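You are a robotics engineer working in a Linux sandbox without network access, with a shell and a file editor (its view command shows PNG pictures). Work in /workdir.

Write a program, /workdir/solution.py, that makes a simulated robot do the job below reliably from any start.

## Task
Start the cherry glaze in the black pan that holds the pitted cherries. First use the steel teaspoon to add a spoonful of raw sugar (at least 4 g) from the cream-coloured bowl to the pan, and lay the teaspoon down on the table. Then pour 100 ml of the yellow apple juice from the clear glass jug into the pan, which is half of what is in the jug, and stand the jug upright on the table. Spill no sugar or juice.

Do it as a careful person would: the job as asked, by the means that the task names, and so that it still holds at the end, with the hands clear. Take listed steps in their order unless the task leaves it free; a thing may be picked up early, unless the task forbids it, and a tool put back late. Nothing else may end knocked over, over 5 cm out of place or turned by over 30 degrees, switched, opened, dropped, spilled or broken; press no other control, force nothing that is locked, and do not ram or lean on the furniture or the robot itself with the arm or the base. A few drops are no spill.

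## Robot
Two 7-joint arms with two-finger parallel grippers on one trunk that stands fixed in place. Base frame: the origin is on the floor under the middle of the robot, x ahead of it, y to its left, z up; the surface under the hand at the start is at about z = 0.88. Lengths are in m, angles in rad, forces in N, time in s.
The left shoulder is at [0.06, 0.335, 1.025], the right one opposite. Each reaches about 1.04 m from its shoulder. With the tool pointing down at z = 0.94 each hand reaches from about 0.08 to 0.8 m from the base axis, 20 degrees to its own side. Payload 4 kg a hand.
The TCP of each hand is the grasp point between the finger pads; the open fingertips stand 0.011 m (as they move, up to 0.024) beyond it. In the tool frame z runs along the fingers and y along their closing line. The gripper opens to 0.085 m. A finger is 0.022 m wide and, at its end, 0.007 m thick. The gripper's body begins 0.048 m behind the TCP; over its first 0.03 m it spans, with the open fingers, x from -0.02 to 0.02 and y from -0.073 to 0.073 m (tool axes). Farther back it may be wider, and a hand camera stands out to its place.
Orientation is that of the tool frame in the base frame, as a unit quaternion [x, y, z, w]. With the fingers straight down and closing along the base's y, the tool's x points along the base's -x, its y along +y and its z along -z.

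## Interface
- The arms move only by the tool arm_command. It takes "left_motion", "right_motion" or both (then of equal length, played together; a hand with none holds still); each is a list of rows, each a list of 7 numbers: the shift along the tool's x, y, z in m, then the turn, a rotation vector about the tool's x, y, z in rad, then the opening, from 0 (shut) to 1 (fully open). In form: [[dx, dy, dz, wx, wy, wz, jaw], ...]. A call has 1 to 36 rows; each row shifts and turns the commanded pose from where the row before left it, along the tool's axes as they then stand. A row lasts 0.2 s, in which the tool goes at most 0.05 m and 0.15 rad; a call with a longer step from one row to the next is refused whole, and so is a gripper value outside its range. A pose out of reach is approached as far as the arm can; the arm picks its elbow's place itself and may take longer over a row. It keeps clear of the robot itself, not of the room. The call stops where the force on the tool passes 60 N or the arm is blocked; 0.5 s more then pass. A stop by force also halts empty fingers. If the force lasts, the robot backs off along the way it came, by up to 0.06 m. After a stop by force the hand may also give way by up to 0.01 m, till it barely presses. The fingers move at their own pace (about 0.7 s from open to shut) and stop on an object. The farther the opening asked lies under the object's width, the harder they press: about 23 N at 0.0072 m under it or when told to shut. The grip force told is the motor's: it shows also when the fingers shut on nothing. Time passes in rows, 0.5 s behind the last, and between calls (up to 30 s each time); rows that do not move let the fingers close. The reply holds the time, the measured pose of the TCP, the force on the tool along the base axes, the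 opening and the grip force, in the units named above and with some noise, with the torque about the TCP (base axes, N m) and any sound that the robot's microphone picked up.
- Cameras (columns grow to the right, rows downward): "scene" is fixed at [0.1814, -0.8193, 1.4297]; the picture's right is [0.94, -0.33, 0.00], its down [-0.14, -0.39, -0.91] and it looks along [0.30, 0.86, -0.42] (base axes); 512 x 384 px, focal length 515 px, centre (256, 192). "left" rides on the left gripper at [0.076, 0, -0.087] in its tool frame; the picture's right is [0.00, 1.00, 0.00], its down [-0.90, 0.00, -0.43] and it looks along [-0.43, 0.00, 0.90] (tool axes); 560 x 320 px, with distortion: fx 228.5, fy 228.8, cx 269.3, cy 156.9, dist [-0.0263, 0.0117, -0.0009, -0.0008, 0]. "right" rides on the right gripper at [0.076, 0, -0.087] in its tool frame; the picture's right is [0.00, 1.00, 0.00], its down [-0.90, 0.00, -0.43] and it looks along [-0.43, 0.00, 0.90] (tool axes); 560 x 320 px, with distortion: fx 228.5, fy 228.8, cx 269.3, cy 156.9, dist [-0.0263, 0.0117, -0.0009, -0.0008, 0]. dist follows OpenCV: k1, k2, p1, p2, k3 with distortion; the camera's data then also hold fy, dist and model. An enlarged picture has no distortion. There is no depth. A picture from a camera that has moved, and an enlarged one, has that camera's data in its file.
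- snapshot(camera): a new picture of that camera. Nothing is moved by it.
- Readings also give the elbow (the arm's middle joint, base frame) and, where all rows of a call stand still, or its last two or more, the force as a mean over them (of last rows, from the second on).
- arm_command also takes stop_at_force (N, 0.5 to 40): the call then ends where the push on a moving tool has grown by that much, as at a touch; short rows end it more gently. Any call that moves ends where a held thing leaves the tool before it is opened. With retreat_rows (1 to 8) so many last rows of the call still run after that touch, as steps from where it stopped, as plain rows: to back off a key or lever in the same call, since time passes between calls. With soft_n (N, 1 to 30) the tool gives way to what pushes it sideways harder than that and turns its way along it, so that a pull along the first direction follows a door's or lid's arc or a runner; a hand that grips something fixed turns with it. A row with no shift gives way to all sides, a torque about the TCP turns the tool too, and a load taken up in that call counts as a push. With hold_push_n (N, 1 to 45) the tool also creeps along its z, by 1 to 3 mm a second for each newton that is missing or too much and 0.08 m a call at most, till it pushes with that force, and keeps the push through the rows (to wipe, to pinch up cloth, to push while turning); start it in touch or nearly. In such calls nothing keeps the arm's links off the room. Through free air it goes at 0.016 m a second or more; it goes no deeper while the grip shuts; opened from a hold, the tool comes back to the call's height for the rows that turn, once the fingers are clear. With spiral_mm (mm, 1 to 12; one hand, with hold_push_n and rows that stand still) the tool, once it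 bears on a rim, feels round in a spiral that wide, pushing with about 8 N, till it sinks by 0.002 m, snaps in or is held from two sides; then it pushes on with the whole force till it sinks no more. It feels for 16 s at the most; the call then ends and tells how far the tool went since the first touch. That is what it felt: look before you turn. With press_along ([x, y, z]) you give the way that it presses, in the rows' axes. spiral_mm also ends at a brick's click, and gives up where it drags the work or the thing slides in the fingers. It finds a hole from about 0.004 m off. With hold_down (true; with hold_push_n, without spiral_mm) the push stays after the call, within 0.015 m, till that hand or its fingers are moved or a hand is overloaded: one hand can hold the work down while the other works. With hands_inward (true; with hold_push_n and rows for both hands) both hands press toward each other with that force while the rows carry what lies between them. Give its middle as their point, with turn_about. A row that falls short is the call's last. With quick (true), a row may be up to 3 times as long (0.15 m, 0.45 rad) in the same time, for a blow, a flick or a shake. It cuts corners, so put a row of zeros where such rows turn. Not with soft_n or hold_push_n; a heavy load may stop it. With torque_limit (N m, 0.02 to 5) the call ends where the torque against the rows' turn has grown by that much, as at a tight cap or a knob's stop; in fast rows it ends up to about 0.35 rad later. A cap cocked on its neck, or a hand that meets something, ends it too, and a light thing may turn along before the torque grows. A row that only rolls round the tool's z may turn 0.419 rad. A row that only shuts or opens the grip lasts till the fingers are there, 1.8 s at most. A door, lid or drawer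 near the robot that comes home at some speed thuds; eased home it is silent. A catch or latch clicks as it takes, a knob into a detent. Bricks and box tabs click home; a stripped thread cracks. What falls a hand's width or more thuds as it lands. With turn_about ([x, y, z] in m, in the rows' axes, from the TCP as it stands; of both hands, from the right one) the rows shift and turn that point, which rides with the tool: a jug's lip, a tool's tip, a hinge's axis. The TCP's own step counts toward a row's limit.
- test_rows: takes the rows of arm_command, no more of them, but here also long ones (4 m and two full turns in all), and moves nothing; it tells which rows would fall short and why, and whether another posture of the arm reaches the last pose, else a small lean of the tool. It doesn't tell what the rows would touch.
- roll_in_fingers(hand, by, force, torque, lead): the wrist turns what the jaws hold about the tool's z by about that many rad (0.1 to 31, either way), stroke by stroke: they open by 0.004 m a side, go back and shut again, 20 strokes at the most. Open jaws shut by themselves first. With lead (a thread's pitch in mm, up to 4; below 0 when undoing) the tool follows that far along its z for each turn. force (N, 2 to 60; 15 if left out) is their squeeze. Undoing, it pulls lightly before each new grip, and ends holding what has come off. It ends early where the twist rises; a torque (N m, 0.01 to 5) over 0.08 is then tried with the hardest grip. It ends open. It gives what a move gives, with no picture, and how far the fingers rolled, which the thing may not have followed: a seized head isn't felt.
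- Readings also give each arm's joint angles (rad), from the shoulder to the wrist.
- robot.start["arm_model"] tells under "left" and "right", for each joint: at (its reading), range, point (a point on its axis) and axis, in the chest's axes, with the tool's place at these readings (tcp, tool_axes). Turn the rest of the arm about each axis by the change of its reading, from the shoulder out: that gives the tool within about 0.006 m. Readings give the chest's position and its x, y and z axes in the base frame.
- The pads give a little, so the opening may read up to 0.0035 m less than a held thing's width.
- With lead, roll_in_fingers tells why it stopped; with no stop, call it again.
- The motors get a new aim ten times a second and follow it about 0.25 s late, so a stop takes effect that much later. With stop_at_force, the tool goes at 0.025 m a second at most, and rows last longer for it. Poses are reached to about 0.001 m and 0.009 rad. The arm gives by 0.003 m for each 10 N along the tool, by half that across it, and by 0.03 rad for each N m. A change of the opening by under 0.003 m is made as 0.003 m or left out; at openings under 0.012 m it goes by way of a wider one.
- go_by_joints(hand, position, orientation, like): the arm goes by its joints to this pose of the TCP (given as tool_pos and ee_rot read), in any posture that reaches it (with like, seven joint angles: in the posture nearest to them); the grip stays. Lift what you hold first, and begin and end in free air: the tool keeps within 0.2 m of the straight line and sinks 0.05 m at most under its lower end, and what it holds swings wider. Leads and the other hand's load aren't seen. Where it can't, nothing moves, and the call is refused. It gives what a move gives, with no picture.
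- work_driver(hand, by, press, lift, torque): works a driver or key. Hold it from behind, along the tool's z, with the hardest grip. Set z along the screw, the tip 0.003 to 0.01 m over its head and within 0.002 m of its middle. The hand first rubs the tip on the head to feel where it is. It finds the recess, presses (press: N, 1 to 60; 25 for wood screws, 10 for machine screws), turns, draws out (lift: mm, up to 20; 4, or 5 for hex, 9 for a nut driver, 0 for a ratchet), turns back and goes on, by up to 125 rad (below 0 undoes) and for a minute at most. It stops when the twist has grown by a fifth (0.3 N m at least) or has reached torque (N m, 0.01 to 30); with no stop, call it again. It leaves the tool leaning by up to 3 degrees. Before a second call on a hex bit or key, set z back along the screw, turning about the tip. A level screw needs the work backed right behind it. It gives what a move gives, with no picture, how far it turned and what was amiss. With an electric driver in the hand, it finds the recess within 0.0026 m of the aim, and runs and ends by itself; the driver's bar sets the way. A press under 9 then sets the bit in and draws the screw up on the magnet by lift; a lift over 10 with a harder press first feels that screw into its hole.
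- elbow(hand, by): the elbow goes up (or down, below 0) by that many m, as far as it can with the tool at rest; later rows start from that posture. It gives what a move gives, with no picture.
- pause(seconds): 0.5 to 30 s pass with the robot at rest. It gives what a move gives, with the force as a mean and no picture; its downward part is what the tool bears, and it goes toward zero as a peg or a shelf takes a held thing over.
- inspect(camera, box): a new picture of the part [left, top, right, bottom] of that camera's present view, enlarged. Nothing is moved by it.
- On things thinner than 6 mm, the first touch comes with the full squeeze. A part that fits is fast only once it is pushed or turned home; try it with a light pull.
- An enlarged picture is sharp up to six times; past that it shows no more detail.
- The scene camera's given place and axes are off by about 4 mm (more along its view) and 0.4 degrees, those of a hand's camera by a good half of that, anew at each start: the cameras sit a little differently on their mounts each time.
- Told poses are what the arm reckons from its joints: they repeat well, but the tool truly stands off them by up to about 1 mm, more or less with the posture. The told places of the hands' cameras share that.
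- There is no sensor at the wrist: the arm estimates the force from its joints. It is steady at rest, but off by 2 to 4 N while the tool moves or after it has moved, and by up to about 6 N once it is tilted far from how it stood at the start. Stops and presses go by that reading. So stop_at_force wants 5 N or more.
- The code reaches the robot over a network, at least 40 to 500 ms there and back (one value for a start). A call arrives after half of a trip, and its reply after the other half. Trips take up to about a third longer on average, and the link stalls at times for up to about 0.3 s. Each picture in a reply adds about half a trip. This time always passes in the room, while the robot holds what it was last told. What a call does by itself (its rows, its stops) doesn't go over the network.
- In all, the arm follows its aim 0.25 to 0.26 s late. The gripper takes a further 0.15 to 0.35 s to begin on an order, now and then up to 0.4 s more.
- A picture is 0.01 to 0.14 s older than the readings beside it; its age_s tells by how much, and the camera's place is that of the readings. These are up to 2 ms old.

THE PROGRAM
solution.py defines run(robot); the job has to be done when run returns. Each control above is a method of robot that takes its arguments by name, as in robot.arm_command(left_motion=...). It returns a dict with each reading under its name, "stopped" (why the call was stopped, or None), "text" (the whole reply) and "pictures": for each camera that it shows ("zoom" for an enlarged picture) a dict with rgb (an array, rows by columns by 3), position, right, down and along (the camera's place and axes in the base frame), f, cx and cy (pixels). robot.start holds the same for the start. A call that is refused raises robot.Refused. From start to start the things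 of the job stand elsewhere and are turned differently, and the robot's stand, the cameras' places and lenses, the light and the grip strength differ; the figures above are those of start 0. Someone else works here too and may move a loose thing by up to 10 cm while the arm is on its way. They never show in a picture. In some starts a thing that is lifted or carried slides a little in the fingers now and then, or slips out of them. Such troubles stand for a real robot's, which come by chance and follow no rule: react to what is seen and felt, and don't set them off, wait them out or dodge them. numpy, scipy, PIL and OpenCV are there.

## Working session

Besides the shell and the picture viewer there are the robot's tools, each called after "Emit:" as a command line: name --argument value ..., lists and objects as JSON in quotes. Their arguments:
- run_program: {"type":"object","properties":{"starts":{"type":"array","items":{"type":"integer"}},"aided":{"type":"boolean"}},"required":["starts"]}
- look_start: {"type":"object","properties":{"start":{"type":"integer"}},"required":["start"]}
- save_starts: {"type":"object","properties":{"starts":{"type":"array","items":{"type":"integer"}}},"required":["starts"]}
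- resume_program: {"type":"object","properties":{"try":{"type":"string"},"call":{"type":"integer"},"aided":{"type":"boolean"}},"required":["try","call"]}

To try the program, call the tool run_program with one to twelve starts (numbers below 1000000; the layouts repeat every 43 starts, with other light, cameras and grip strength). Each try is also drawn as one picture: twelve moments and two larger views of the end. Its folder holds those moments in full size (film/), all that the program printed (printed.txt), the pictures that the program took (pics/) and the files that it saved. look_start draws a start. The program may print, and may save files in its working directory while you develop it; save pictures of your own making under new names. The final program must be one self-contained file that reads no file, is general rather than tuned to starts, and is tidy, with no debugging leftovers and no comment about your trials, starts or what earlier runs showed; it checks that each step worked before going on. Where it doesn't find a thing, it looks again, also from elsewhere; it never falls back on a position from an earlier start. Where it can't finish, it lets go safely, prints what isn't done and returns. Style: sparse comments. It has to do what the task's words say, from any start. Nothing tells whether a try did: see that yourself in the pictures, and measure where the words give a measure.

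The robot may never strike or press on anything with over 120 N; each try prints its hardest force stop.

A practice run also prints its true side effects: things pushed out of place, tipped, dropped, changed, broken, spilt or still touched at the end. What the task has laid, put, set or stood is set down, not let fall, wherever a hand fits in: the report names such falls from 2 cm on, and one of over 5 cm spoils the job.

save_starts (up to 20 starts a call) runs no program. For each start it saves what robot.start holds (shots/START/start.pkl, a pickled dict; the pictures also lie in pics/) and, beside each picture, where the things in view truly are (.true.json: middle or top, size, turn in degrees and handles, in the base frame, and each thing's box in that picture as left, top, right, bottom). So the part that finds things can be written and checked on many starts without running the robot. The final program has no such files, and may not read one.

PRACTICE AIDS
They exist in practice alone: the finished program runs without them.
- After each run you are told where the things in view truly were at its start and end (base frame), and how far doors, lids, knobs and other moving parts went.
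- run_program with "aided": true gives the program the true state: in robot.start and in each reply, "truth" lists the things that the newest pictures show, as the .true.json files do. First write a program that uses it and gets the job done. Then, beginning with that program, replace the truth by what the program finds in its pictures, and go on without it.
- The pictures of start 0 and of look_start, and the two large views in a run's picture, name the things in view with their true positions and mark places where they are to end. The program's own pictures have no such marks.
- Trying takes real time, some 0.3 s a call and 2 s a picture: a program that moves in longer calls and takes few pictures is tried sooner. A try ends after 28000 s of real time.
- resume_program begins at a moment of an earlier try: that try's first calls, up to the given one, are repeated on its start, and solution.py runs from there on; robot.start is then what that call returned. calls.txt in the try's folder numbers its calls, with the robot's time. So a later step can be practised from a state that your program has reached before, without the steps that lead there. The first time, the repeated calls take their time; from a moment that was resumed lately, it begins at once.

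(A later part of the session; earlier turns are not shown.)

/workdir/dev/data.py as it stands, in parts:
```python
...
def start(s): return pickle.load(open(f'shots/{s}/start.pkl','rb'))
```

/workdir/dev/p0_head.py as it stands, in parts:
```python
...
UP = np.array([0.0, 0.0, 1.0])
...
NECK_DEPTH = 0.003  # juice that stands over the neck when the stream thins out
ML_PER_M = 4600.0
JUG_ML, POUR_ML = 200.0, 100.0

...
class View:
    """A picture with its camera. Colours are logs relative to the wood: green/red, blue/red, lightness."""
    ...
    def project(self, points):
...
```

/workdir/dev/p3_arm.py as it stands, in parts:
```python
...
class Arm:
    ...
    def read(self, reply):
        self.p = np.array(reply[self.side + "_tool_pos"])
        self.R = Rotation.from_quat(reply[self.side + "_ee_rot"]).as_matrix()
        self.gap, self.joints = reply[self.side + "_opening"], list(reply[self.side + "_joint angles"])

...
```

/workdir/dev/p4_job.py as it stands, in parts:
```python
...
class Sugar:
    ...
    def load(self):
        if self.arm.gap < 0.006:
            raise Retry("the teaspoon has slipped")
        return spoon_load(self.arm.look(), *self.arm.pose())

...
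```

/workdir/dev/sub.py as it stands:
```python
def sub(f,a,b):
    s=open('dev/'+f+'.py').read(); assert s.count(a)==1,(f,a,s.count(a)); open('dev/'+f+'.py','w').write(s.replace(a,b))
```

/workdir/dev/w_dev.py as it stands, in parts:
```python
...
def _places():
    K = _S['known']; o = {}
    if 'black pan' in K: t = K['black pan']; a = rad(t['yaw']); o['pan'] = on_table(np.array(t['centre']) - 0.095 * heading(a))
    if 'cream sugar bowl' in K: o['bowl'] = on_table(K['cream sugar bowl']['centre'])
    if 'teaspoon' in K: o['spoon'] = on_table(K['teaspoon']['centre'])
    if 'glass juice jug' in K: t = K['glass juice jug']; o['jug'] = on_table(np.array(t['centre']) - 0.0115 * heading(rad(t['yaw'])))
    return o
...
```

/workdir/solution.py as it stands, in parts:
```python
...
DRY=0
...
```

```bash
cd /workdir && cat dev/p4_job.py
```

```text
# ---------------------------------------------------------------- sugar

SCOOP_YAW = -105
# The spoon's tip in the bowl: past the middle, height, pitch in degrees.
SCOOP = [(-0.018, 0.013, 55), (0.006, 0.010, 38), (0.026, 0.014, 26), (0.034, 0.028, 14), (0.034, 0.055, 0), (0.034, 0.085, 0)]
# The edge of the spoon's head from the pan's foot, then yaw, pitch and roll: out over the side, the rest over the tip.
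SPRINKLE = [((0.055, 0.02, 0.075), -95, 3, 8), ((0.072, 0.02, 0.068), -90, 8, 16), ((0.084, 0.015, 0.065), -90, 10, 22),
            ((0.086, 0, 0.063), -90, 18, 35), ((0.084, -0.015, 0.063), -90, 28, 48), ((0.080, -0.017, 0.063), -92, 42, 62)]
TIP_OUT = [((0, -0.01, 0.075), -115, 20, 0), ((0, 0, 0.058), -130, 45, 0), ((0, 0, 0.058), -150, 72, 0)]
FULL_SPOON, EMPTY_SPOON = 0.45, 0.15


def spoon_pose(point, place, yaw, pitch=0, roll=0):
    R = rz(rad(yaw)) @ ry(rad(pitch)) @ rx(rad(roll))
    return place - R @ point, R


def tip_over(vessel, past, height, pitch=0):
    return spoon_pose(SPOON_TIP, vessel + past * heading(rad(SCOOP_YAW)) + height * UP, SCOOP_YAW, pitch)


def lies_flat(seen):
    return seen is not None and rad(-10) < seen[1][0] < rad(6) and abs(seen[1][1]) < rad(7)


class Sugar:
    name = "add a spoonful of sugar to the pan"
    tool = "lay the teaspoon on the table"

    def __init__(self, left, right):
        self.arm, self.other = left, right
        self.done, self.put_away, self.spot = False, True, None

    def work(self):
        self.other.go(*LOOKOUTS["right"][0])
        spoon, bowl, pan, views = self.arm.search(teaspoon=find_spoon, bowl=find_bowl, pan=find_pan)
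        spoon = self.reach(*spoon)
        self.spot = find_clear_spot(views, *spoon)
        self.pick_up()
        for _ in range(4):
            bowl = self.hover(find_bowl, bowl, 0.036)
            self.arm.move([tip_over(bowl, -0.015, 0.08, 35)])
            self.arm.go(*tip_over(bowl, -0.022, 0.048, 55), step=0.02)
            self.arm.move([tip_over(bowl, *point) for point in SCOOP], step=0.004, turn=0.05)
            if self.load() < FULL_SPOON:
                continue
            pan = self.hover(find_pan, pan, 0.03)
            full = self.load() >= FULL_SPOON
            self.empty_into(pan)
            if full:
                self.done = True
                return
        raise Retry("the teaspoon does not fill")

    def reach(self, middle, yaw):
        """Comes down over the spoon, and starts afresh from higher up whenever it lies elsewhere."""
        arm, low, presses = self.arm, False, 0
        arm.hold = SPOON_HOLD
        for _ in range(12):
            arm.jaw = 0.5 if low else 1.0
            arm.go(*self.grasp(middle, yaw, 0.03 if low else 0.10))
            view = arm.look()
            if low:
                view.eye += camera_offset(view, arm.p, arm.R, arm.gap)
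            seen = find_spoon(view, middle)
            if seen is None and not low:
                break
            stays = seen is not None and np.linalg.norm(seen[0] - middle) < 0.012 and abs(wrap(seen[1] - yaw)) < rad(8)
            middle, yaw = seen or (middle, yaw)
            if not (stays and low):
                arm.rise_to(0.10)
                low = stays
            elif presses < 2 and not lies_flat(spoon_in_hand(view, middle, rz(yaw))):
                self.flatten(middle, yaw)
                presses += 1
            else:
                arm.jaw = 0.3
                arm.go(*self.grasp(middle, yaw, 0.005))
                return middle, yaw
        raise Retry("the teaspoon is not where it was")

    def flatten(self, middle, yaw):
        """A spoon that lies canted would roll over in the grip: a light touch on the handle sets it flat."""
        self.arm.grip(0)
        self.arm.go(*self.grasp(middle, yaw, 0.012))
        self.arm.wait(0.5)
        self.arm.touch_down(-0.001, step=0.0008)
        self.arm.rise_to(0.03)

    @staticmethod
    def grasp(middle, yaw, height):
        """Pose for the grip on the handle, a little off the ends of the wrist's turn."""
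        turned = LEAST_YAW["left"] + np.clip((yaw - LEAST_YAW["left"]) % (2 * np.pi), rad(4), rad(356))
        return middle + (rz(yaw) - rz(turned)) @ SPOON_GRIP + height * UP, rz(turned)

    def pick_up(self):
        arm = self.arm
        arm.wait(0.5)
        arm.touch_down(0.003, step=0.0006)
        middle, R = arm.pose()
        arm.move([(on_table(middle, np.clip(middle[2] - TABLE, -0.0015, 0.0015) + 0.0008), R)])
        self.put_away = False
        arm.grip(0)
        if not 0.006 < arm.gap < 0.0105:
            arm.grip(0.3)
            raise Retry("the fingers missed the teaspoon's handle")
        middle, R = arm.pose()
        arm.holds_at(on_table(middle), R)
        lift = 0.012 if np.linalg.norm(self.spot - middle) < 0.13 else 0.075
        arm.move([(middle + lift * UP, R), (self.spot + lift * UP, R)], step=0.012)
        arm.go(self.spot + 0.012 * UP, rz(rad(SCOOP_YAW)))
        middle, R = arm.pose()
        seen = spoon_in_hand(arm.look(), middle, R)
        if arm.gap < 0.006 or not lies_flat(seen):
            raise Retry("the teaspoon has slipped in the fingers")
        arm.holds_at(middle + seen[0] * [1, 1, 0], R)
        arm.unwind()
        arm.rise_to(0.075)

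    def hover(self, find, vessel, past):
        """Holds the spoon level over a vessel and finds that anew."""
        for height in (0.085, 0.085, 0.13, 0.13):
            self.arm.go(*tip_over(vessel, past, height), step=0.012)
            seen = find(self.arm.look(), vessel)
            if seen is not None and np.linalg.norm(seen - vessel) < 0.02:
                return seen
            vessel = vessel if seen is None else seen
        raise Retry("the bowl or the pan is not where it was")

    def load(self):
        if self.arm.gap < 0.006:
            raise Retry("the teaspoon has slipped")
        return spoon_load(self.arm.look(), *self.arm.pose())

    def empty_into(self, pan):
        for way in (SPRINKLE, TIP_OUT):
            self.arm.move([spoon_pose(SPOON_EDGE, pan + place, *angles) for place, *angles in way], step=0.005, turn=0.04)
            self.arm.wait(0.5)
            middle, R = self.arm.pose()
            self.arm.move([(middle + 0.015 * UP, R), tip_over(pan, 0.03, 0.085)], turn=0.1)
            if spoon_load(self.arm.look(), *self.arm.pose()) < EMPTY_SPOON:
                return
        raise Retry("sugar stays on the teaspoon")

    def put_down(self):
        arm = self.arm
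        if arm.laden():
            if np.linalg.norm((arm.pose()[0] - self.spot)[:2]) > 0.01:
                arm.rise_to(0.075)
                arm.go(self.spot + 0.075 * UP, rz(rad(SCOOP_YAW)), step=0.02)
            arm.go(self.spot + 0.012 * UP, rz(rad(SCOOP_YAW)), step=0.02)
            arm.wait(0.5)
            arm.touch_down(0.004, step=0.0008)
        if arm.jaw == 0:
            arm.grip(0.22)
        if arm.hold is not BARE_HOLD:
            arm.rise_to(0.10)
        if not self.put_away:
            arm.search(teaspoon=find_spoon)
            self.put_away = True


# ---------------------------------------------------------------- juice

WATCH = (on_table((0.47, 0.40), 0.28), rx(rad(-30)) @ rz(np.pi))  # the left hand's view of the pan
# The jug on its way: its lip from the pan's middle, yaw and tilt in degrees, height of its lowest point.
APPROACH = [((0.075, -0.10), 105, 0, 0.015), ((0.03, -0.05), 125, 30, 0.052),
            ((-0.03, -0.025), 145, 46, 0.066), ((-0.045, -0.02), 150, 48, 0.066)]
STAND_OFF, PLAY = -0.065 * LEANING[:, 2], np.array([0.003, 0, 0])
SHORT_ML = 8.0


def jug_pose(pan, swing, lip, yaw, tilt, height):
    R = rz(swing + rad(yaw)) @ ry(rad(tilt))
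    return on_table(pan + rz(swing) @ [*lip, 0] - R @ JUG_LIP, height + JUG_R * np.sin(rad(tilt))), R


def plan_approach(foot, R, pan, handle):
    """Poses that take the jug to the pan as low as the pan and its handle allow, and the swing that avoids the handle."""
    swing = 0.0 if handle is None else np.interp(np.degrees(wrap(handle)), [-87, -55, -54, -22], rad([0, 32, -32, 0]))
    path = np.linspace(foot, jug_pose(pan, swing, *APPROACH[0])[0], 20)[:, :2] - pan[:2]
    height = 0.015 if np.linalg.norm(path, axis=1).min() > PAN_R + JUG_R + 0.008 else PAN_H + 0.015
    bar = None if handle is None else np.linspace(PAN_R, PAN_REACH, 20)[:, None] * heading(handle)[:2]
    if bar is None or np.linalg.norm(path[:, None] - bar, axis=-1).min() < JUG_R + 0.016:
        height = 0.125
    way = [jug_pose(pan, swing, lip, yaw, tilt, max(low, height) if tilt < 40 else low) for lip, yaw, tilt, low in APPROACH]
    return [(foot + height * UP, R)] + way, swing


class Juice:
    name = f"pour {POUR_ML:.0f} ml of juice into the pan"
    tool = "stand the jug on the table"

    def __init__(self, left, right):
        self.arm, self.other = right, left
        self.done, self.put_away = False, True
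        self.full, self.ml, self.pours, self.tipped = JUG_ML, JUG_ML, 0, False
        self.offset = None  # where the hand's camera sees the jug, from where it is
        self.way_back = []

    def work(self):
        arm = self.arm
        self.other.hold = BARE_HOLD
        self.other.unwind()
        self.other.go(*WATCH)
        foot, views = arm.search(jug=lambda view: find_juice(view, ml=self.ml))
        foot, R = self.reach(foot)
        if self.done:
            return
        pan = self.see_pan(views[-1])
        way, swing = plan_approach(foot, R, pan, find_pan_handle(views, pan))
        self.take(foot, R)
        gripped = arm.hold
        for stage, pose in enumerate(way):
            self.way_back = way[:stage][::-1] if pose[0][2] > TABLE + 0.02 else []
            arm.go(*pose, step=0.012 if stage else 0.005, turn=0.06)
            view = self.follow_slide()
            before, now = (T.T @ (JUG_MIDDLE - p) for p, T in (gripped, arm.hold))
            if view is None or np.linalg.norm(now - before) > 0.011:
                raise Retry("the jug has slid in the fingers")
            if stage == 1 and np.linalg.norm(self.see_pan(view) - pan) > 0.015:
                raise Retry("the pan has moved")
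        self.pour(lambda tilt: jug_pose(pan, swing, *APPROACH[-1][:2], tilt, APPROACH[-1][3]))

    def see_pan(self, view):
        for source in (self.other.look(), view):
            pan = find_pan(source)
            if pan is not None:
                return pan
        pan, _ = self.other.search(pan=find_pan)
        self.other.go(*WATCH)
        return pan

    def reach(self, foot):
        """Brings the open fingers down beside the jug's handle, once they hover right over it."""
        arm, yaw, facing = self.arm, np.pi / 2, False
        arm.hold, arm.jaw = JUG_HOLD, 0.6
        for _ in range(8):
            arm.go(foot + rz(yaw) @ STAND_OFF, rz(yaw))
            view = arm.look()
            seen = find_juice(view, foot, self.ml)
            if seen is None:
                break
            moved, foot = np.linalg.norm(seen - foot) > 0.015, seen
            if moved:
                facing = False
                continue
            spout = find_jug_handle(arm.look_closer(view, foot + 0.1 * UP, 0.1), foot)
            if spout is None and not facing:
                yaw += rad(50)
                continue
            turn = 0.0 if spout is None else wrap(spout - yaw)
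            yaw, facing = yaw + turn, True
            if abs(turn) > rad(6):
                continue
            R = rz(yaw)
            arm.move([(foot + R @ (STAND_OFF - PLAY), R)])
            if arm.move([(foot - R @ PLAY, R)], step=0.008, touch=12):
                raise Retry("the fingers met something above the jug's handle")
            seen = self.gauge(foot)
            if np.linalg.norm(seen - foot) > 0.007:
                break
            return seen, R
        raise Retry("the jug is not where it was")

    def take(self, foot, R):
        """Grips the handle with the fingertips against the jug's wall, which keeps it from swinging down."""
        arm, self.put_away = self.arm, False
        arm.jaw = 0.24
        arm.go(foot - R @ PLAY, R)
        arm.move([(foot + R @ PLAY, R)], step=0.0015)
        arm.grip(0)
        foot, R = arm.pose()
        seen = juice_level(arm.look(), foot, self.ml)
        if not 0.009 < arm.gap < 0.015 or seen is None or np.linalg.norm(seen[0] - on_table(foot)) > 0.008:
            raise Retry("the fingers missed the jug's handle")
        arm.holds_at(on_table(foot), rz(np.arctan2(R[1, 0], R[0, 0])))
        self.offset[:2] = (R.T @ (seen[0] - foot))[:2]

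    def gauge(self, foot):
        """Reads the level in the standing jug. Its fall over a pour tells how much went into the pan."""
        seen = juice_level(self.arm.look(), foot, self.ml)
        if seen is None:
            raise Retry("the juice's level cannot be seen")
        foot, depth = seen[0], seen[1] - JUG_INSIDE[0, 0]
        if self.offset is None and abs(depth * ML_PER_M - JUG_ML) > 30:
            self.full = self.ml = depth * ML_PER_M
        if self.tipped:
            self.ml = (depth - self.offset[2]) * ML_PER_M
        self.offset, self.tipped = (depth - self.ml / ML_PER_M) * UP, False
        self.done, self.put_away = self.full - self.ml > POUR_ML - SHORT_ML, True
        return foot

    def follow_slide(self):
        """Corrects the hold if the jug has slid in the fingers. Returns the view, or None if the jug isn't in it."""
        arm = self.arm
        arm.wait(0.5)
        view, (foot, R) = arm.look(), arm.pose()
        offset = R @ self.offset
        seen = jug_in_hand(view, foot + offset, R, self.ml, doubt=15 if self.tipped else 0.001)
        if seen is None or arm.gap < 0.008:
            return None
        slide = seen[0] - offset - foot + (seen[1] - R) @ JUG_MIDDLE
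        if np.linalg.norm(slide) > 0.004 or Rotation.from_matrix(R.T @ seen[1]).magnitude() > rad(0.8):
            arm.holds_at(seen[0] - offset, seen[1])
        return view

    def pour(self, tilted):
        """Tilts the jug till the juice behind its neck is what has to stay, and lets the stream run out."""
        keep, ready = self.full - POUR_ML, APPROACH[-1][2]
        first, last = np.degrees([tilt_leaving(self.ml), tilt_leaving(keep)])
        last += max(0, self.pours - 1)
        self.ml, self.tipped, self.pours = keep, True, self.pours + 1
        self.arm.move([tilted(max(first - 2, ready))], turn=0.035)
        self.arm.move([tilted(last)], turn=0.015)
        for _ in range(2):
            self.arm.wait(2)
        self.arm.move([tilted(ready)], turn=0.045)

    def put_down(self):
        arm = self.arm
        while arm.laden() and self.way_back:
            if len(self.way_back) == 2:
                self.follow_slide()
            try:
                arm.move(self.way_back[:1], step=0.02, turn=0.1)
            except Retry:
                self.way_back = [(foot + 0.025 * UP, R) for foot, R in [arm.pose()] + self.way_back]
                raise
            self.way_back.pop(0)
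        for _ in range(2):
            if arm.laden() and arm.pose()[0][2] > TABLE + 0.004:
                arm.touch_down(0.012, step=0.002)
        if arm.jaw == 0:
            arm.grip(0.6)
        if arm.hold is BARE_HOLD:
            return
        foot, R = arm.pose()
        try:
            if not self.put_away:
                self.gauge(foot)
        finally:
            arm.move([(foot + R @ STAND_OFF, R), (foot + R @ STAND_OFF + [-0.03, 0, 0.04], R)])
            arm.hold = BARE_HOLD


def attempt(action):
    try:
        action()
    except Retry as trouble:
        print(f"Trouble: {trouble}")
        return False
    return True


def run(robot):
    left, right = Arm(robot, "left", 36), Arm(robot, "right", 9)
    sugar, juice = Sugar(left, right), Juice(left, right)
    for step in (sugar, juice):
        for _ in range(7):
            attempt(step.work)
            if not any(attempt(step.put_down) for _ in range(3)) or step.done:
                break
        if not step.done or step.arm.laden():
            break
    undone = [text for step in (sugar, juice) for text, done in ((step.name, step.done), (step.tool, step.put_away)) if not done]
    print(f"Not done: {'; '.join(undone)}" if undone else f"Done, with {juice.full - juice.ml:.0f} ml of juice poured")
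```

```bash
cd /workdir && cat dev/p3_arm.py dev/w_dev.py dev/build.py dev/lg.sh dev/side.py
```

```text
# ---------------------------------------------------------------- arms

# A hold is the tool's pose in the frame of what it holds, with x ahead and z up.
FLIP = np.diag([1.0, -1.0, -1.0])
LEANING = ry(rad(-10)) @ FLIP
BARE_HOLD = (np.zeros(3), FLIP)
SPOON_HOLD = (np.array([SPOON_GRIP[0], 0, 0.002]) - 0.0235 * LEANING[:, 2], LEANING)
JUG_HOLD = (JUG_GRIP - 0.024 * LEANING[:, 2], LEANING)

LOOKOUTS = {
    "left": [(on_table(xy, 0.29), rz(np.pi)) for xy in [(0.40, 0.28), (0.50, 0.36), (0.44, 0.12), (0.36, 0.44), (0.33, 0.30)]],
    "right": [(on_table(xy, 0.28), rz(rad(120)) @ ry(rad(-5))) for xy in [(0.48, -0.34), (0.58, -0.30), (0.50, -0.48), (0.42, -0.22)]]}
LEAST_YAW = {"left": rad(147), "right": rad(-147)}  # each wrist turns once round from there


class Retry(Exception):
    """A step has not worked."""


class Arm:
    """Poses are those of the thing that the hand holds or reaches for."""

    def __init__(self, robot, side, rows_per_call):
        self.robot, self.side, self.rows_per_call = robot, side, rows_per_call
        self.wood = wood_colour(robot.start["pictures"][side]["rgb"])
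        self.hold, self.jaw = BARE_HOLD, 1.0
        self.read(robot.start)
        self.home = self.joints

    def read(self, reply):
        self.p = np.array(reply[self.side + "_tool_pos"])
        self.R = Rotation.from_quat(reply[self.side + "_ee_rot"]).as_matrix()
        self.gap, self.joints = reply[self.side + "_opening"], list(reply[self.side + "_joint angles"])

    def pose(self):
        R = self.R @ self.hold[1].T
        return self.p - R @ self.hold[0], R

    def holds_at(self, origin, R):
        self.hold = (R.T @ (self.p - origin), R.T @ self.R)

    def laden(self):
        return self.jaw == 0 and self.gap > 0.0015

    def wait(self, seconds):
        self.read(self.robot.pause(seconds=seconds))

    def send(self, rows, **options):
        try:
            reply = self.robot.arm_command(**{self.side + "_motion": [[*map(float, row), self.jaw] for row in rows]}, **options)
        except self.robot.Refused as refusal:
            self.wait(0.5)
            raise Retry(f"a move was refused: {refusal}")
        self.read(reply)
        return reply["stopped"]

    def grip(self, jaw):
        self.jaw = jaw
        if self.send(np.zeros((3, 6))):
            self.send(np.zeros((3, 6)))

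    def move(self, way, step=0.03, turn=0.13, touch=None):
        """Passes through the poses by at most step and turn a row. With touch, tells whether that force ended it."""
        origin, R = self.pose()
        poses = []
        for target, Q in way:
            spin = Rotation.from_matrix(R.T @ Q).as_rotvec()
            count = int(max(np.linalg.norm(target - origin) / step, np.linalg.norm(spin) / turn)) + 1
            poses += [(origin + share * (target - origin), R @ Rotation.from_rotvec(share * spin).as_matrix())
                      for share in np.arange(1, count + 1) / count]
            origin, R = target, Q
        for first in range(0, len(poses), self.rows_per_call):
            rows, p, T = [], self.p, self.R
            for origin, R in poses[first:first + self.rows_per_call]:
                q, Q = origin + R @ self.hold[0], R @ self.hold[1]
                rows.append([*T.T @ (q - p), *Rotation.from_matrix(T.T @ Q).as_rotvec()])
                p, T = q, Q
            stopped = self.send(rows, **({"stop_at_force": touch} if touch else {}))
            if stopped and not touch:
                raise Retry(stopped)
            if stopped:
                return True
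        return False

    def miss(self, origin, R):
        now, Q = self.pose()
        return max(np.linalg.norm(now - origin), 0.07 * Rotation.from_matrix(Q.T @ R).magnitude())

    def go(self, origin, R, **pace):
        """Goes to a pose, turning the way round that the wrist allows, and makes sure that it got there."""
        start, Q = self.pose()
        yaws = [(np.arctan2(-M[0, 1], M[1, 1]) - LEAST_YAW[self.side]) % (2 * np.pi) for M in (Q, R)]
        count = int(abs(yaws[1] - yaws[0]) / rad(60)) + 1
        self.move([(origin + share * (start - origin), rz(share * (yaws[0] - yaws[1])) @ R)
                   for share in np.arange(count)[::-1] / count], **pace)
        if self.miss(origin, R) > 0.0015:
            self.move([(origin, R)], **pace)
        if self.miss(origin, R) > 0.014:
            raise Retry(f"the {self.side} hand falls short")

    def rise_to(self, height):
        origin, R = self.pose()
        if origin[2] < TABLE + height - 0.005:
            self.move([(on_table(origin, height), R)], step=0.02)

    def unwind(self):
        """A wide turn near the shoulder can wind that up. This brings the arm back to its first posture."""
        if abs(self.joints[0]) < 2.0:
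            return
        self.rise_to(0.24)
        try:
            self.read(self.robot.go_by_joints(hand=self.side, position=self.p.tolist(), like=self.home[:6] + self.joints[6:],
                                              orientation=Rotation.from_matrix(self.R).as_quat().tolist()))
        except self.robot.Refused as refusal:
            print(f"The {self.side} arm keeps its posture: {refusal}")

    def touch_down(self, depth, step):
        origin, R = self.pose()
        return self.move([(on_table(origin, -depth), R)], step=step, touch=6)

    def look(self):
        picture = self.robot.snapshot(camera=self.side)["pictures"][self.side]
        return View(picture, self.wood, (self.p, self.R, self.gap))

    def look_closer(self, view, point, radius):
        corners = view.project([point + side * radius * (view.axes[0] + view.axes[1]) for side in (-1, 1)])
        box = corners.clip(0, view.clear.shape[::-1]).astype(int).ravel().tolist()
        picture = self.robot.inspect(camera=self.side, box=box)["pictures"]["zoom"]
        return View(picture, self.wood, (self.p, self.R, self.gap))

    def search(self, **finders):
        """Looks from one lookout after the other till all things are found. Returns them and the views."""
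        self.hold, self.jaw = BARE_HOLD, 1.0
        found, views = dict.fromkeys(finders), []
        for lookout in LOOKOUTS[self.side]:
            self.unwind()
            self.go(*lookout)
            views.append(self.look())
            found = {name: finders[name](views[-1]) if thing is None else thing for name, thing in found.items()}
            missing = [name for name, thing in found.items() if thing is None]
            if not missing:
                return *found.values(), views
        raise Retry(f"cannot find the {' or the '.join(missing)}")


# ================================================================ DEV ONLY
import pickle as _pk
DBG = []
_S = dict(t=0.0, known={}, n=0, last={})
np.set_printoptions(precision=1, suppress=True, linewidth=200)
def _say(*a): print('%6.1f' % _S['t'], *a, file=open('log.txt', 'a'))
class _Proxy:
    def __init__(s, r): s._r = r; s.start = r.start; s.Refused = r.Refused; s._note(r.start)
    def _note(s, rep):
        for t in rep.get('truth') or []: _S['known'][t['name']] = t
        if rep.get('truth'): _S['truth'] = rep['truth']
        if 'time_s' in rep: _S['t'] = rep['time_s']
        if 'left_tool_pos' in rep: _S['last'] = {k: v for k, v in rep.items() if k.startswith(('left', 'right', 'time'))}
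    def __getattr__(s, name):
        f = getattr(s._r, name)
        def g(**kw):
            rep = f(**kw); s._note(rep)
            if rep.get('stopped'): _say('stop', rep['stopped'][:90])
            if 'reach' in rep.get('text', ''): _say('REACH', [l[:110] for l in rep['text'].splitlines() if 'reach' in l])
            if 'heard' in rep.get('text', '') or 'sound' in rep.get('text', ''): _say('SOUND', [l[:110] for l in rep['text'].splitlines() if 'heard' in l or 'sound' in l])
            if name in ('snapshot', 'inspect'):
                _S['n'] += 1; c = list(rep['pictures'].values())[0]
                _pk.dump(dict(cam=c, known=dict(_S['known']), truth=rep.get('truth'), state=_S['last'], poses={k: a.pose() for k, a in _S.get('arms', {}).items()}), open('%s_%03d.pkl' % (kw['camera'][0], _S['n']), 'wb'))
            return rep
        return g
def _places():
    K = _S['known']; o = {}
    if 'black pan' in K: t = K['black pan']; a = rad(t['yaw']); o['pan'] = on_table(np.array(t['centre']) - 0.095 * heading(a))
    if 'cream sugar bowl' in K: o['bowl'] = on_table(K['cream sugar bowl']['centre'])
    if 'teaspoon' in K: o['spoon'] = on_table(K['teaspoon']['centre'])
    if 'glass juice jug' in K: t = K['glass juice jug']; o['jug'] = on_table(np.array(t['centre']) - 0.0115 * heading(rad(t['yaw'])))
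    return o
def _wrap(name, show):
    f = globals()[name]
    def g(*a, **k):
        DBG.clear(); r = f(*a, **k)
        try: _say('#%03d' % _S['n'], name, None if r is None else show(r, *a), DBG[-1:])
        except Exception as e: _say('#%03d' % _S['n'], name, r, repr(e))
        return r
    globals()[name] = g
def _err(p, key): return (p - _places()[key])[:2] * 1000 if key in _places() else p[:2] * 1000
def _T(n): return _S['known'].get(n)
def _spoon_true(o, R):
    s = _T('teaspoon')
    return 'true', R.T @ (np.array(s['centre']) - o - R @ [0, 0, 0.007]) * 1000, s['tilt'] if s else None
def _jug_true(o, R):
    j = _T('glass juice jug')
    return ('true', R.T @ (np.array(j['centre']) - o - R @ JUG_MIDDLE) * 1000, round(j['tilt'] - np.degrees(np.arccos(min(1, R[2, 2]))), 1)) if j else ()
_wrap('find_pan', lambda r, *a: _err(r, 'pan'))
_wrap('find_bowl', lambda r, *a: _err(r, 'bowl'))
_wrap('find_juice', lambda r, *a: _err(r, 'jug'))
_wrap('find_spoon', lambda r, *a: (_err(r[0], 'spoon'), round(float(np.degrees(wrap(r[1] - (rad(_T('teaspoon')['yaw']) if _T('teaspoon') else 0)))), 1), _T('teaspoon') and _T('teaspoon')['tilt'], r[0][:2] * 100))
_wrap('find_clear_spot', lambda r, v, s, y: (r[:2] * 100, (r - s)[:2] * 100))
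_wrap('find_pan_handle', lambda r, *a: round(float(np.degrees(r))))
_wrap('find_jug_handle', lambda r, *a: (round(float(np.degrees(r))), _T('glass juice jug') and _T('glass juice jug')['yaw'] + 180))
_wrap('juice_level', lambda r, *a: (_err(r[0], 'jug'), round(r[1] * 1000, 1)))
_wrap('spoon_in_hand', lambda r, v, o, R: (R.T @ r[0] * 1000, np.degrees(r[1]), _T('teaspoon') and _spoon_true(o, R)))
_wrap('spoon_load', lambda r, v, o, R: (round(float(r), 2), _T('teaspoon') and _spoon_true(o, R)))
_wrap('jug_in_hand', lambda r, v, o, R, *a: (round(float(np.degrees(np.arccos(min(1, R[2, 2]))))), R.T @ (r[0] - o + (r[1] - R) @ JUG_MIDDLE) * 1000, round(float(np.degrees(Rotation.from_matrix(R.T @ r[1]).as_rotvec()[1])), 1), _jug_true(*_S['arms']['right'].pose())))
_wrap('camera_offset', lambda r, v, p, R, g: round(float(r @ R[:, 1] * 1000), 1))
_unw = Arm.unwind
def _u(s):
    j = s.joints; _unw(s)
    if j is not s.joints: _say('unwind', np.array(j), np.array(s.joints))
Arm.unwind = _u
_init = Arm.__init__
def _i(s, robot, side, *a): _init(s, robot, side, *a); _S.setdefault('arms', {})[side] = s
Arm.__init__ = _i
_grip = Arm.grip
def _g(s, jaw): _grip(s, jaw); _say('grip', s.side, jaw, s.gap, 'z %.1f' % ((s.pose()[0][2] - TABLE) * 1000))
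Arm.grip = _g
_att = attempt
def attempt(action):
    _say('--', action.__qualname__); r = _att(action)
    if not r: _say('-- FAILED')
    return r
_pr = Juice.pour
def _p(s, t): _say('pour from', round(s.ml)); _pr(s, t); _say('poured')
Juice.pour = _p
if DRY:
    def _pour(s, tilted): s.pours += 1
    Juice.pour = _pour
    _gauge = Juice.gauge
    def _ga(s, foot): r = _gauge(s, foot); s.done = s.pours >= DRY; return r
    Juice.gauge = _ga
if SKIP == 'sugar':
    def _w(s): s.done = True
    Sugar.work = _w; Sugar.put_down = lambda s: None
if SKIP == 'juice':
    def _w(s): s.done = True
    Juice.work = _w; Juice.put_down = lambda s: None
_run = run
def run(robot):
    P = _Proxy(robot)
    def side(tag):
        P.snapshot(camera='scene')
        if 'jug' not in _places() or DRY: return
        v = View(robot.start['pictures']['scene'], [0, 0, 0]); u = v.project(_places()['jug'] + 0.04 * UP)
        c = P.inspect(camera='scene', box=[int(u[0] - 48), int(u[1] - 40), int(u[0] + 48), int(u[1] + 40)])['pictures']['zoom']
        _pk.dump(dict(zoom=c, jug=(_places()['jug'], np.eye(3))), open('side_%s.pkl' % tag, 'wb'))
    if not DRY: side('a')
    _run(P); _say('end'); print('t', _S['t'])
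    if not DRY: side('b')
import sys,glob,re
src=''.join(open(f).read() for f in sorted(glob.glob('dev/p[0-4]_*.py')))
if sys.argv[1]=='final':
    src=''.join(l for l in src.splitlines(True) if 'DBG.append' not in l)
else:
    src+='\nDRY=%s\nSKIP=%r\n'%(sys.argv[1],sys.argv[2] if len(sys.argv)>2 else '')+open('dev/w_dev.py').read()
    for f in sys.argv[3:]: src+=open(f).read()
open('solution.py','w').write(src); compile(src,'solution.py','exec'); print(len(src.splitlines()),'lines')
#!/bin/bash
sed 's/array//g; s/np.float64//g; s/[(),]//g; s/  */ /g; s/\[\]$//; s/stopped in //; s/the force on the tool changed.*/touch/' runs/$1/log.txt
import sys
exec(open('dev/rect.py').read())
def side(c,o,Rj,show=None):
    v=o-c['position']; v[2]=0; v/=np.linalg.norm(v); U=np.cross(v,[0,0,1])
    a=np.linspace(-1.0,1.0,121); z=np.arange(0.075,-0.012,-0.0002)
    Pn=o+0.0385*(np.sin(a)[None,:,None]*U-np.cos(a)[None,:,None]*v)+z[:,None,None]*Rj[:,2]
    m=project(c,Pn.reshape(-1,3)).reshape(len(z),len(a),2).astype(np.float32)-0.5
    im=cv2.remap(c['rgb'],m[...,0],m[...,1],cv2.INTER_CUBIC)
    if show is not None:
        s=cv2.resize(im[:,:,::-1],None,fx=1.5,fy=2,interpolation=cv2.INTER_LINEAR).copy()
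        for k in range(-10,75,5):
            y=int((0.075-k/1000)/0.0001); cv2.line(s,(0,y),(14 if k%10 else 30,y),(255,0,0),1)
            if k%10==0: cv2.putText(s,str(k),(32,y+4),0,0.4,(255,0,0),1)
        show.append(s)
    p=np.median(im[:,30:91].astype(float),1)
    return z,p
if __name__=='__main__':
    S=[]
    for f in sys.argv[1:]:
        d=pickle.load(open('runs/'+f+'.pkl','rb')); o,Rj=d['jug']; side(d['zoom'],o,Rj,S); cv2.putText(S[-1],f[4:].replace('start','').replace('/l_',' '),(60,14),0,0.45,(0,0,255),1)
    cv2.imwrite('v/a.png',np.hstack(S))
```

```bash
cd /workdir && cat > /tmp/e.py <<'EOF'
exec(open('dev/sub.py').read())
sub('p0_head',"ML_PER_M = 4600.0\n","ML_PER_M, ML_PER_M_SEEN = 4600.0, 4050.0  # from above, through the glass, the level seems to fall faster\n")
sub('p4_job',"""            self.ml = (depth - self.offset[2]) * ML_PER_M
        self.offset, self.tipped = (depth - self.ml / ML_PER_M) * UP, False
""","""            self.ml = self.full - (self.full_depth - depth) * ML_PER_M_SEEN
        elif not self.pours:
            self.full_depth = depth
        self.offset, self.tipped = (depth - self.ml / ML_PER_M) * UP, False
""")
sub('p4_job',"""        self.full, self.ml, self.pours, self.tipped = JUG_ML, JUG_ML, 0, False
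""","""        self.full, self.full_depth, self.ml, self.pours, self.tipped = JUG_ML, None, JUG_ML, 0, False
""")
s=open('dev/w_dev.py').read()
s=s.replace("box=[int(u[0] - 48), int(u[1] - 40), int(u[0] + 48), int(u[1] + 40)])","box=[int(max(u[0] - 48, 0)), int(max(u[1] - 40, 0)), int(min(u[0] + 48, 512)), int(min(u[1] + 40, 384))])")
s=s.replace("        if 'jug' not in _places() or DRY: return\n","        if 'jug' not in _places() or DRY: return\n        if not 0 < View(robot.start['pictures']['scene'], [0, 0, 0]).project(_places()['jug'] + 0.04 * UP)[0] < 520: return\n")
open('dev/w_dev.py','w').write(s)
EOF
python3 /tmp/e.py && python3 dev/build.py 0 '' && python3 - <<'EOF'
import pickle,glob
f=sorted(glob.glob('/workdir/shots/*/start.pkl'))
print(len(f),[x.split('/')[-2] for x in f])
d=pickle.load(open(f[0],'rb')); print(d.keys()); print(d.get('text','')[:600])
EOF
cat dev/p1_find.py
```

```text
1013 lines
60 ['0', '1', '10', '11', '12', '13', '14', '15', '16', '17', '18', '19', '2', '20', '21', '22', '23', '24', '25', '26', '27', '28', '29', '3', '30', '31', '32', '33', '34', '35', '36', '37', '38', '39', '4', '40', '41', '42', '43', '44', '45', '46', '47', '48', '49', '5', '50', '51', '52', '53', '54', '55', '56', '57', '58', '59', '6', '7', '8', '9']
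dict_keys(['stopped', 'text', 'time_s', 'left_tool_pos', 'left_ee_rot', 'left_ft_force', 'left_moment', 'left_opening', 'left_gripper_force', 'left_joint angles', 'left_elbow', 'right_tool_pos', 'right_ee_rot', 'right_ft_force', 'right_moment', 'right_opening', 'right_gripper_force', 'right_joint angles', 'right_elbow', 'chest position', 'chest axes', 'pictures', 'arm_model'])
time_s: 0.0
left_tool_pos: [0.4319, 0.1584, 1.1458]
left_ee_rot: [-0.001, 1.0, 0.0, 0.001]
left_ft_force: [0.0, 0.0, 0.0]
left_moment: [0.0, 0.0, 0.0]
left_opening: 0.0852
left_gripper_force: 0.1
left_joint angles: [0.03, 0.274, -0.569, 1.262, 0.148, 1.644, 2.569]
left_elbow: [0.1709, 0.3332, 1.431]
right_tool_pos: [0.3406, -0.1597, 1.1777]
right_ee_rot: [0.001, 1.0, 0.0, 0.0]
right_ft_force: [0.0, 0.0, 0.0]
right_moment: [0.0, 0.0, 0.0]
right_opening: 0.0852
right_gripper_force: 0.1
right_joint angles: [0.557, 0.04, 0.016, 1.396, -0.002, 1.705, 2.601]
right_elbow: [0.0769, -0.3261, 1.4451]
ch


def fit_outline(view, image, outline, guess, spans, prior=None):
    """Moves outline(params) -> (points, outward normals) onto the falling edges of an image.
    Returns the parameters and the share of the outline in sight that lies on an edge."""
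    params = np.array(guess, float)
    for span in spans:
        points, normals = outline(params)
        steps = np.linspace(-1.3 * span, 1.3 * span, 53)
        values, seen = view.sample(image, points[:, None] + steps[:, None] * normals[:, None])
        drop = cv2.filter2D(values, -1, np.float32([[1, 2, 3, 3, 3, 0, -3, -3, -3, -2, -1]]) / 12)[:, 6:-6]
        good = seen.all(1) & (drop.max(1) > 0.1)
        if good.sum() < 8:
            return params, 0.0
        peak = np.maximum(drop - 0.8 * drop.max(1, keepdims=True), 0) + 1e-9
        peak *= np.abs(np.arange(41) - drop.argmax(1)[:, None]) <= 6
        edges = view.project(points + (peak @ steps[6:-6] / peak.sum(1))[:, None] * normals)
        along = view.project(points + 1e-4 * np.cross(UP, normals)) - view.project(points)
        across = along[:, ::-1] * [1, -1] / np.linalg.norm(along, axis=1, keepdims=True)
        weight = np.minimum(drop.max(1) / np.median(drop.max(1)[good]), 1.0) * good
        start = params

        def misses(q):
            return ((view.project(outline(q)[0]) - edges) * across).sum(1)

        def costs(q):
            miss = misses(q)
            return np.r_[weight * miss / (1 + (miss / 0.7) ** 2) ** 0.35, prior(q) if prior else q - start]

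        params = least_squares(costs, start, x_scale="jac", max_nfev=12).x
    close = np.abs(misses(params)) < 1 + 15 * np.linalg.norm(along, axis=1)
    return params, np.sum(good & close) / max(seen.all(1).sum(), 0.5 * len(points))


def silhouette(view, rings, places, count):
    """Outline of a round body of (radius, height) rings at (n, 2) places, in the plane of its first ring."""
    normals = heading(np.linspace(0, 2 * np.pi, count, endpoint=False))
    best = None
    for radius, height in rings:
        points = np.c_[places, np.full(len(places), TABLE + height)][:, None] + radius * normals
        points = view.eye + (points - view.eye) * (view.eye[2] - TABLE - rings[0][1]) / (view.eye[2] - TABLE - height)
        best = points if best is None else np.where(((points - best) * normals).sum(-1, keepdims=True) > 0, points, best)
    return best, normals


def grid_of(near, pitch):
    low, high = ([0.25, -0.60], [0.90, 0.65]) if near is None else (near[:2] - 0.13, near[:2] + 0.13)
    return np.stack(np.meshgrid(*(np.arange(a, b, pitch) for a, b in zip(low, high)), indexing="ij"), -1)


def find_round(view, image, rings, near, contents=None):
    """Foot of the round body that the image marks, or None. contents: (image, radius, height) of what it holds."""
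    radius = rings[0][0]
    margin = min(0.006, 0.12 * radius)
    places = grid_of(near, 0.005).reshape(-1, 2)
    feet = np.c_[places, np.full(len(places), TABLE + rings[0][1])]
    size = np.array(view.clear.shape[::-1])
    places = places[((view.project(feet) > -0.25 * size) & (view.project(feet) < 1.25 * size)).all(1)]
    if not len(places):
        return None
    points, normals = silhouette(view, rings, places, 24)
    inner, seen = view.sample(image, points - margin * normals)
    outer, seen_too = view.sample(image, points + margin * normals)
    seen &= seen_too
    score = ((inner - outer) * seen).sum(1) / np.maximum(seen.sum(1), 14)
    if contents is not None:
        spots = np.c_[places, np.full(len(places), TABLE + contents[2])][:, None] + contents[1] * normals
        score *= ramp(view.sample(contents[0], spots)[0].mean(1), 0.1, 0.3)

    def outline(q):
        points, normals = silhouette(view, rings, q[None, :2], 96)
        return points[0] + q[2] * normals, normals

    place, share = fit_outline(view, image, outline, [*places[score.argmax()], 0], (1.5 * margin, margin),
                               lambda q: [1000 * q[2]])
    DBG.append((round(float(score.max()), 2), round(float(share), 2)))
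    return on_table(place) if score.max() > 0.5 and share > 0.45 else None


def find_pan(view, near=None):
    black = np.maximum(ramp(-view.light, 0.6, 1.6), ramp(view.blue, 0.3, 0.8) * ramp(-view.light, -0.4, 0.0))
    return find_round(view, black, [(PAN_R, PAN_H), (0.100, 0.008)], near)


def sugar(view):
    green, blue = cv2.blur(view.green, (3, 3)), cv2.blur(view.blue, (3, 3))
    return (green > 0.07) & (green < 0.24) & (blue > -0.1) & (blue < 0.48) & (view.light > -0.9)


def find_bowl(view, near=None):
    cream = ramp(view.green, 0.08, 0.22) * ramp(view.blue, 0.15, 0.5) * ramp(-view.blue, -1.05, -0.85) * ramp(view.light, -0.2, 0.2)
    return find_round(view, cream, [(BOWL_R, BOWL_H)], near, (sugar(view), 0.025, 0.025))


def juice_top(view):
    bright = ramp(view.light / min(view.white, 0.8), 0.25, 0.8)
    return bright * ramp(view.green, 0.15, 0.3) * ramp(-view.green, -0.62, -0.5) * ramp(-view.blue, -1.05, -0.85)


def find_juice(view, near=None, ml=JUG_ML):
    return find_round(view, juice_top(view), [(JUG_INSIDE[0, 1], JUG_INSIDE[0, 0] + ml / ML_PER_M)], near)


def spoon_outline(middle, R):
    u = np.r_[np.arange(-0.068, 0.024, 0.004), np.arange(0.024, 0.0699, 0.002)]
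    slope = (np.interp(u + 1e-3, *SPOON.T[:2]) - np.interp(u - 1e-3, *SPOON.T[:2])) / 2e-3
    points = np.c_[u, np.interp(u, *SPOON.T[:2]), np.interp(u, *SPOON.T[::2])]
    normals = np.c_[-slope, np.ones_like(u), 0 * u] / np.hypot(1, slope)[:, None]
    points = np.r_[points, points * [1, -1, 1], SPOON[[0, -1]] * [1, 0, 1]]
    normals = np.r_[normals, normals * [1, -1, 1], [[-1, 0, 0], [1, 0, 0]]]
    return middle + points @ R.T, normals @ R.T


def steel(view):
    return np.maximum(ramp(view.blue, 0.2, 0.65), ramp(view.green, 0.12, 0.32))


def find_spoon(view, near=None):
    """Middle and heading of the teaspoon on the table, or None."""
    pitch, image = 0.002, steel(view)
    grid = grid_of(near, pitch)
    grid = np.pad(grid, ((40, 40), (40, 40), (0, 0)), "reflect", reflect_type="odd")
    plan, seen = view.sample(image, np.dstack([grid, np.full(grid.shape[:2], TABLE + 0.008)]))
    plan = np.where(seen, plan, 0.5).astype(np.float32)
    x, y = np.mgrid[-40:41, -40:41] * pitch
    best = (0.0,)
    for yaw in rad(np.arange(0, 360, 5)):
        u, v = x * np.cos(yaw) + y * np.sin(yaw), y * np.cos(yaw) - x * np.sin(yaw)
        gap = np.maximum(np.abs(v) - np.interp(u, *SPOON.T[:2]), np.abs(u) - 0.07)
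        inner, outer = (gap < 0) * np.where(u < 0.024, 1.5, 1.0), (gap > 0.003) & (gap < 0.009)
        score = cv2.matchTemplate(plan, np.float32(inner / inner.sum() - outer / outer.sum()), cv2.TM_CCORR)
        i, j = np.unravel_index(score.argmax(), score.shape)
        best = max(best, (score[i, j], *grid[i + 40, j + 40], yaw))
    if best[0] < 0.64:
        return None
    pose, share = fit_outline(view, image, lambda q: spoon_outline(on_table(q), rz(q[2])), best[1:], (0.005, 0.003))
    DBG.append((round(float(best[0]), 2), round(float(share), 2)))
    return (on_table(pose), pose[2]) if share > 0.5 else None


def spoon_in_hand(view, middle, R):
    """Shift of the held spoon's head and its turn (roll, pitch, yaw) from where it should be, or None."""
    def pose(q):
        Q = R @ Rotation.from_rotvec(q[3:]).as_matrix()
        return middle + R @ (SPOON_GRIP + q[:3]) - Q @ SPOON_GRIP, Q

    q, share = fit_outline(view, steel(view), lambda q: spoon_outline(*pose(q)), np.zeros(6), (0.005, 0.002, 0.0015),
                           lambda q: q / [0.004, 0.003, 0.002, 0.3, 0.1, 0.05])
    now, Q = pose(q)
    return (now - middle + (Q - R) @ SPOON_HEAD, q[3:]) if share > 0.5 else None


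def spoon_load(view, middle, R):
    """Share of the spoon's head that sugar covers."""
    u, v = np.mgrid[0.028:0.068:0.0005, -0.014:0.0141:0.0005]
    covered, seen = view.sample(sugar(view), middle + np.dstack([u, v, 0 * u + SPOON_HEAD[2]]) @ R.T)
    inside = seen & (np.abs(v) < np.interp(u, *SPOON.T[:2]) - 0.0015)
    return covered[inside].sum() / max(inside.sum(), 1)


def find_clear_spot(views, spoon, yaw):
    """A spot of bare table near the spoon with room to turn it."""
    grid = grid_of(None, 0.005)
    along = np.clip((grid - spoon[:2]) @ heading(yaw)[:2], -0.07, 0.07)
    bare = np.linalg.norm(grid - spoon[:2] - along[..., None] * heading(yaw)[:2], axis=-1) < 0.03
    for view in views:
        wood = (np.abs(cv2.blur(view.green, (3, 3))) < 0.09) & (np.abs(cv2.blur(view.blue, (3, 3))) < 0.4) & (view.light > -0.9)
        values, seen = view.sample(wood, np.dstack([grid, np.full(bare.shape, TABLE)]))
        bare |= seen & (values > 0.5)
    bare = np.pad(cv2.medianBlur(bare.astype(np.uint8), 5), 1)
    room = 0.005 * cv2.distanceTransform(bare, cv2.DIST_L2, 5)[1:-1, 1:-1]
    merit = 5 * np.minimum(room, 0.1) - np.linalg.norm(grid - spoon[:2], axis=-1)
    merit[(grid[..., 0] < 0.36) | (grid[..., 0] > 0.62) | (grid[..., 1] < 0.1) | (grid[..., 1] > 0.5)] = -1
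    return on_table(grid[np.unravel_index(merit.argmax(), merit.shape)])


def find_pan_handle(views, pan):
    """Heading of the pan's steel handle, or None."""
    yaws, r = rad(np.arange(0, 360, 2)), np.linspace(0.17, 0.26, 16)
    line = pan + r[:, None] * heading(yaws)[:, None] + np.linspace(0.085, 0.102, 16)[:, None] * UP
    score = np.zeros(len(yaws))
    for view in views:
        (left, _), (on, seen), (right, _) = (view.sample(ramp(view.blue, 0.3, 0.8), line + s * heading(yaws + np.pi / 2)[:, None])
                                             for s in (0.028, 0, -0.028))
        score += (on * seen).mean(1) - (np.maximum(left, right) * seen).mean(1)
    return yaws[score.argmax()] if score.max() > 0.4 else None


def camera_offset(view, p, R, gap):
    """How far a hand's camera sits from its told place along the closing line, from the grey sides of the fingertips."""
    z, out = np.mgrid[-0.014:0.0021:0.001, -0.006:0.014:0.00025]
    stripe = np.r_[[-1] * 8, [0.8] * 20, [-1] * 8]
    places = []
    for side in (-1, 1):
        profile = view.sample(view.light, p + np.dstack([0 * z + 0.011, side * (gap / 2 + out), z]) @ R.T)[0].mean(0)
        places.append(out[0, np.correlate(profile, stripe).argmax()])
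    DBG.append(np.array(places) * 1000)
    return R[:, 1] * (places[0] - places[1]) / 2
```

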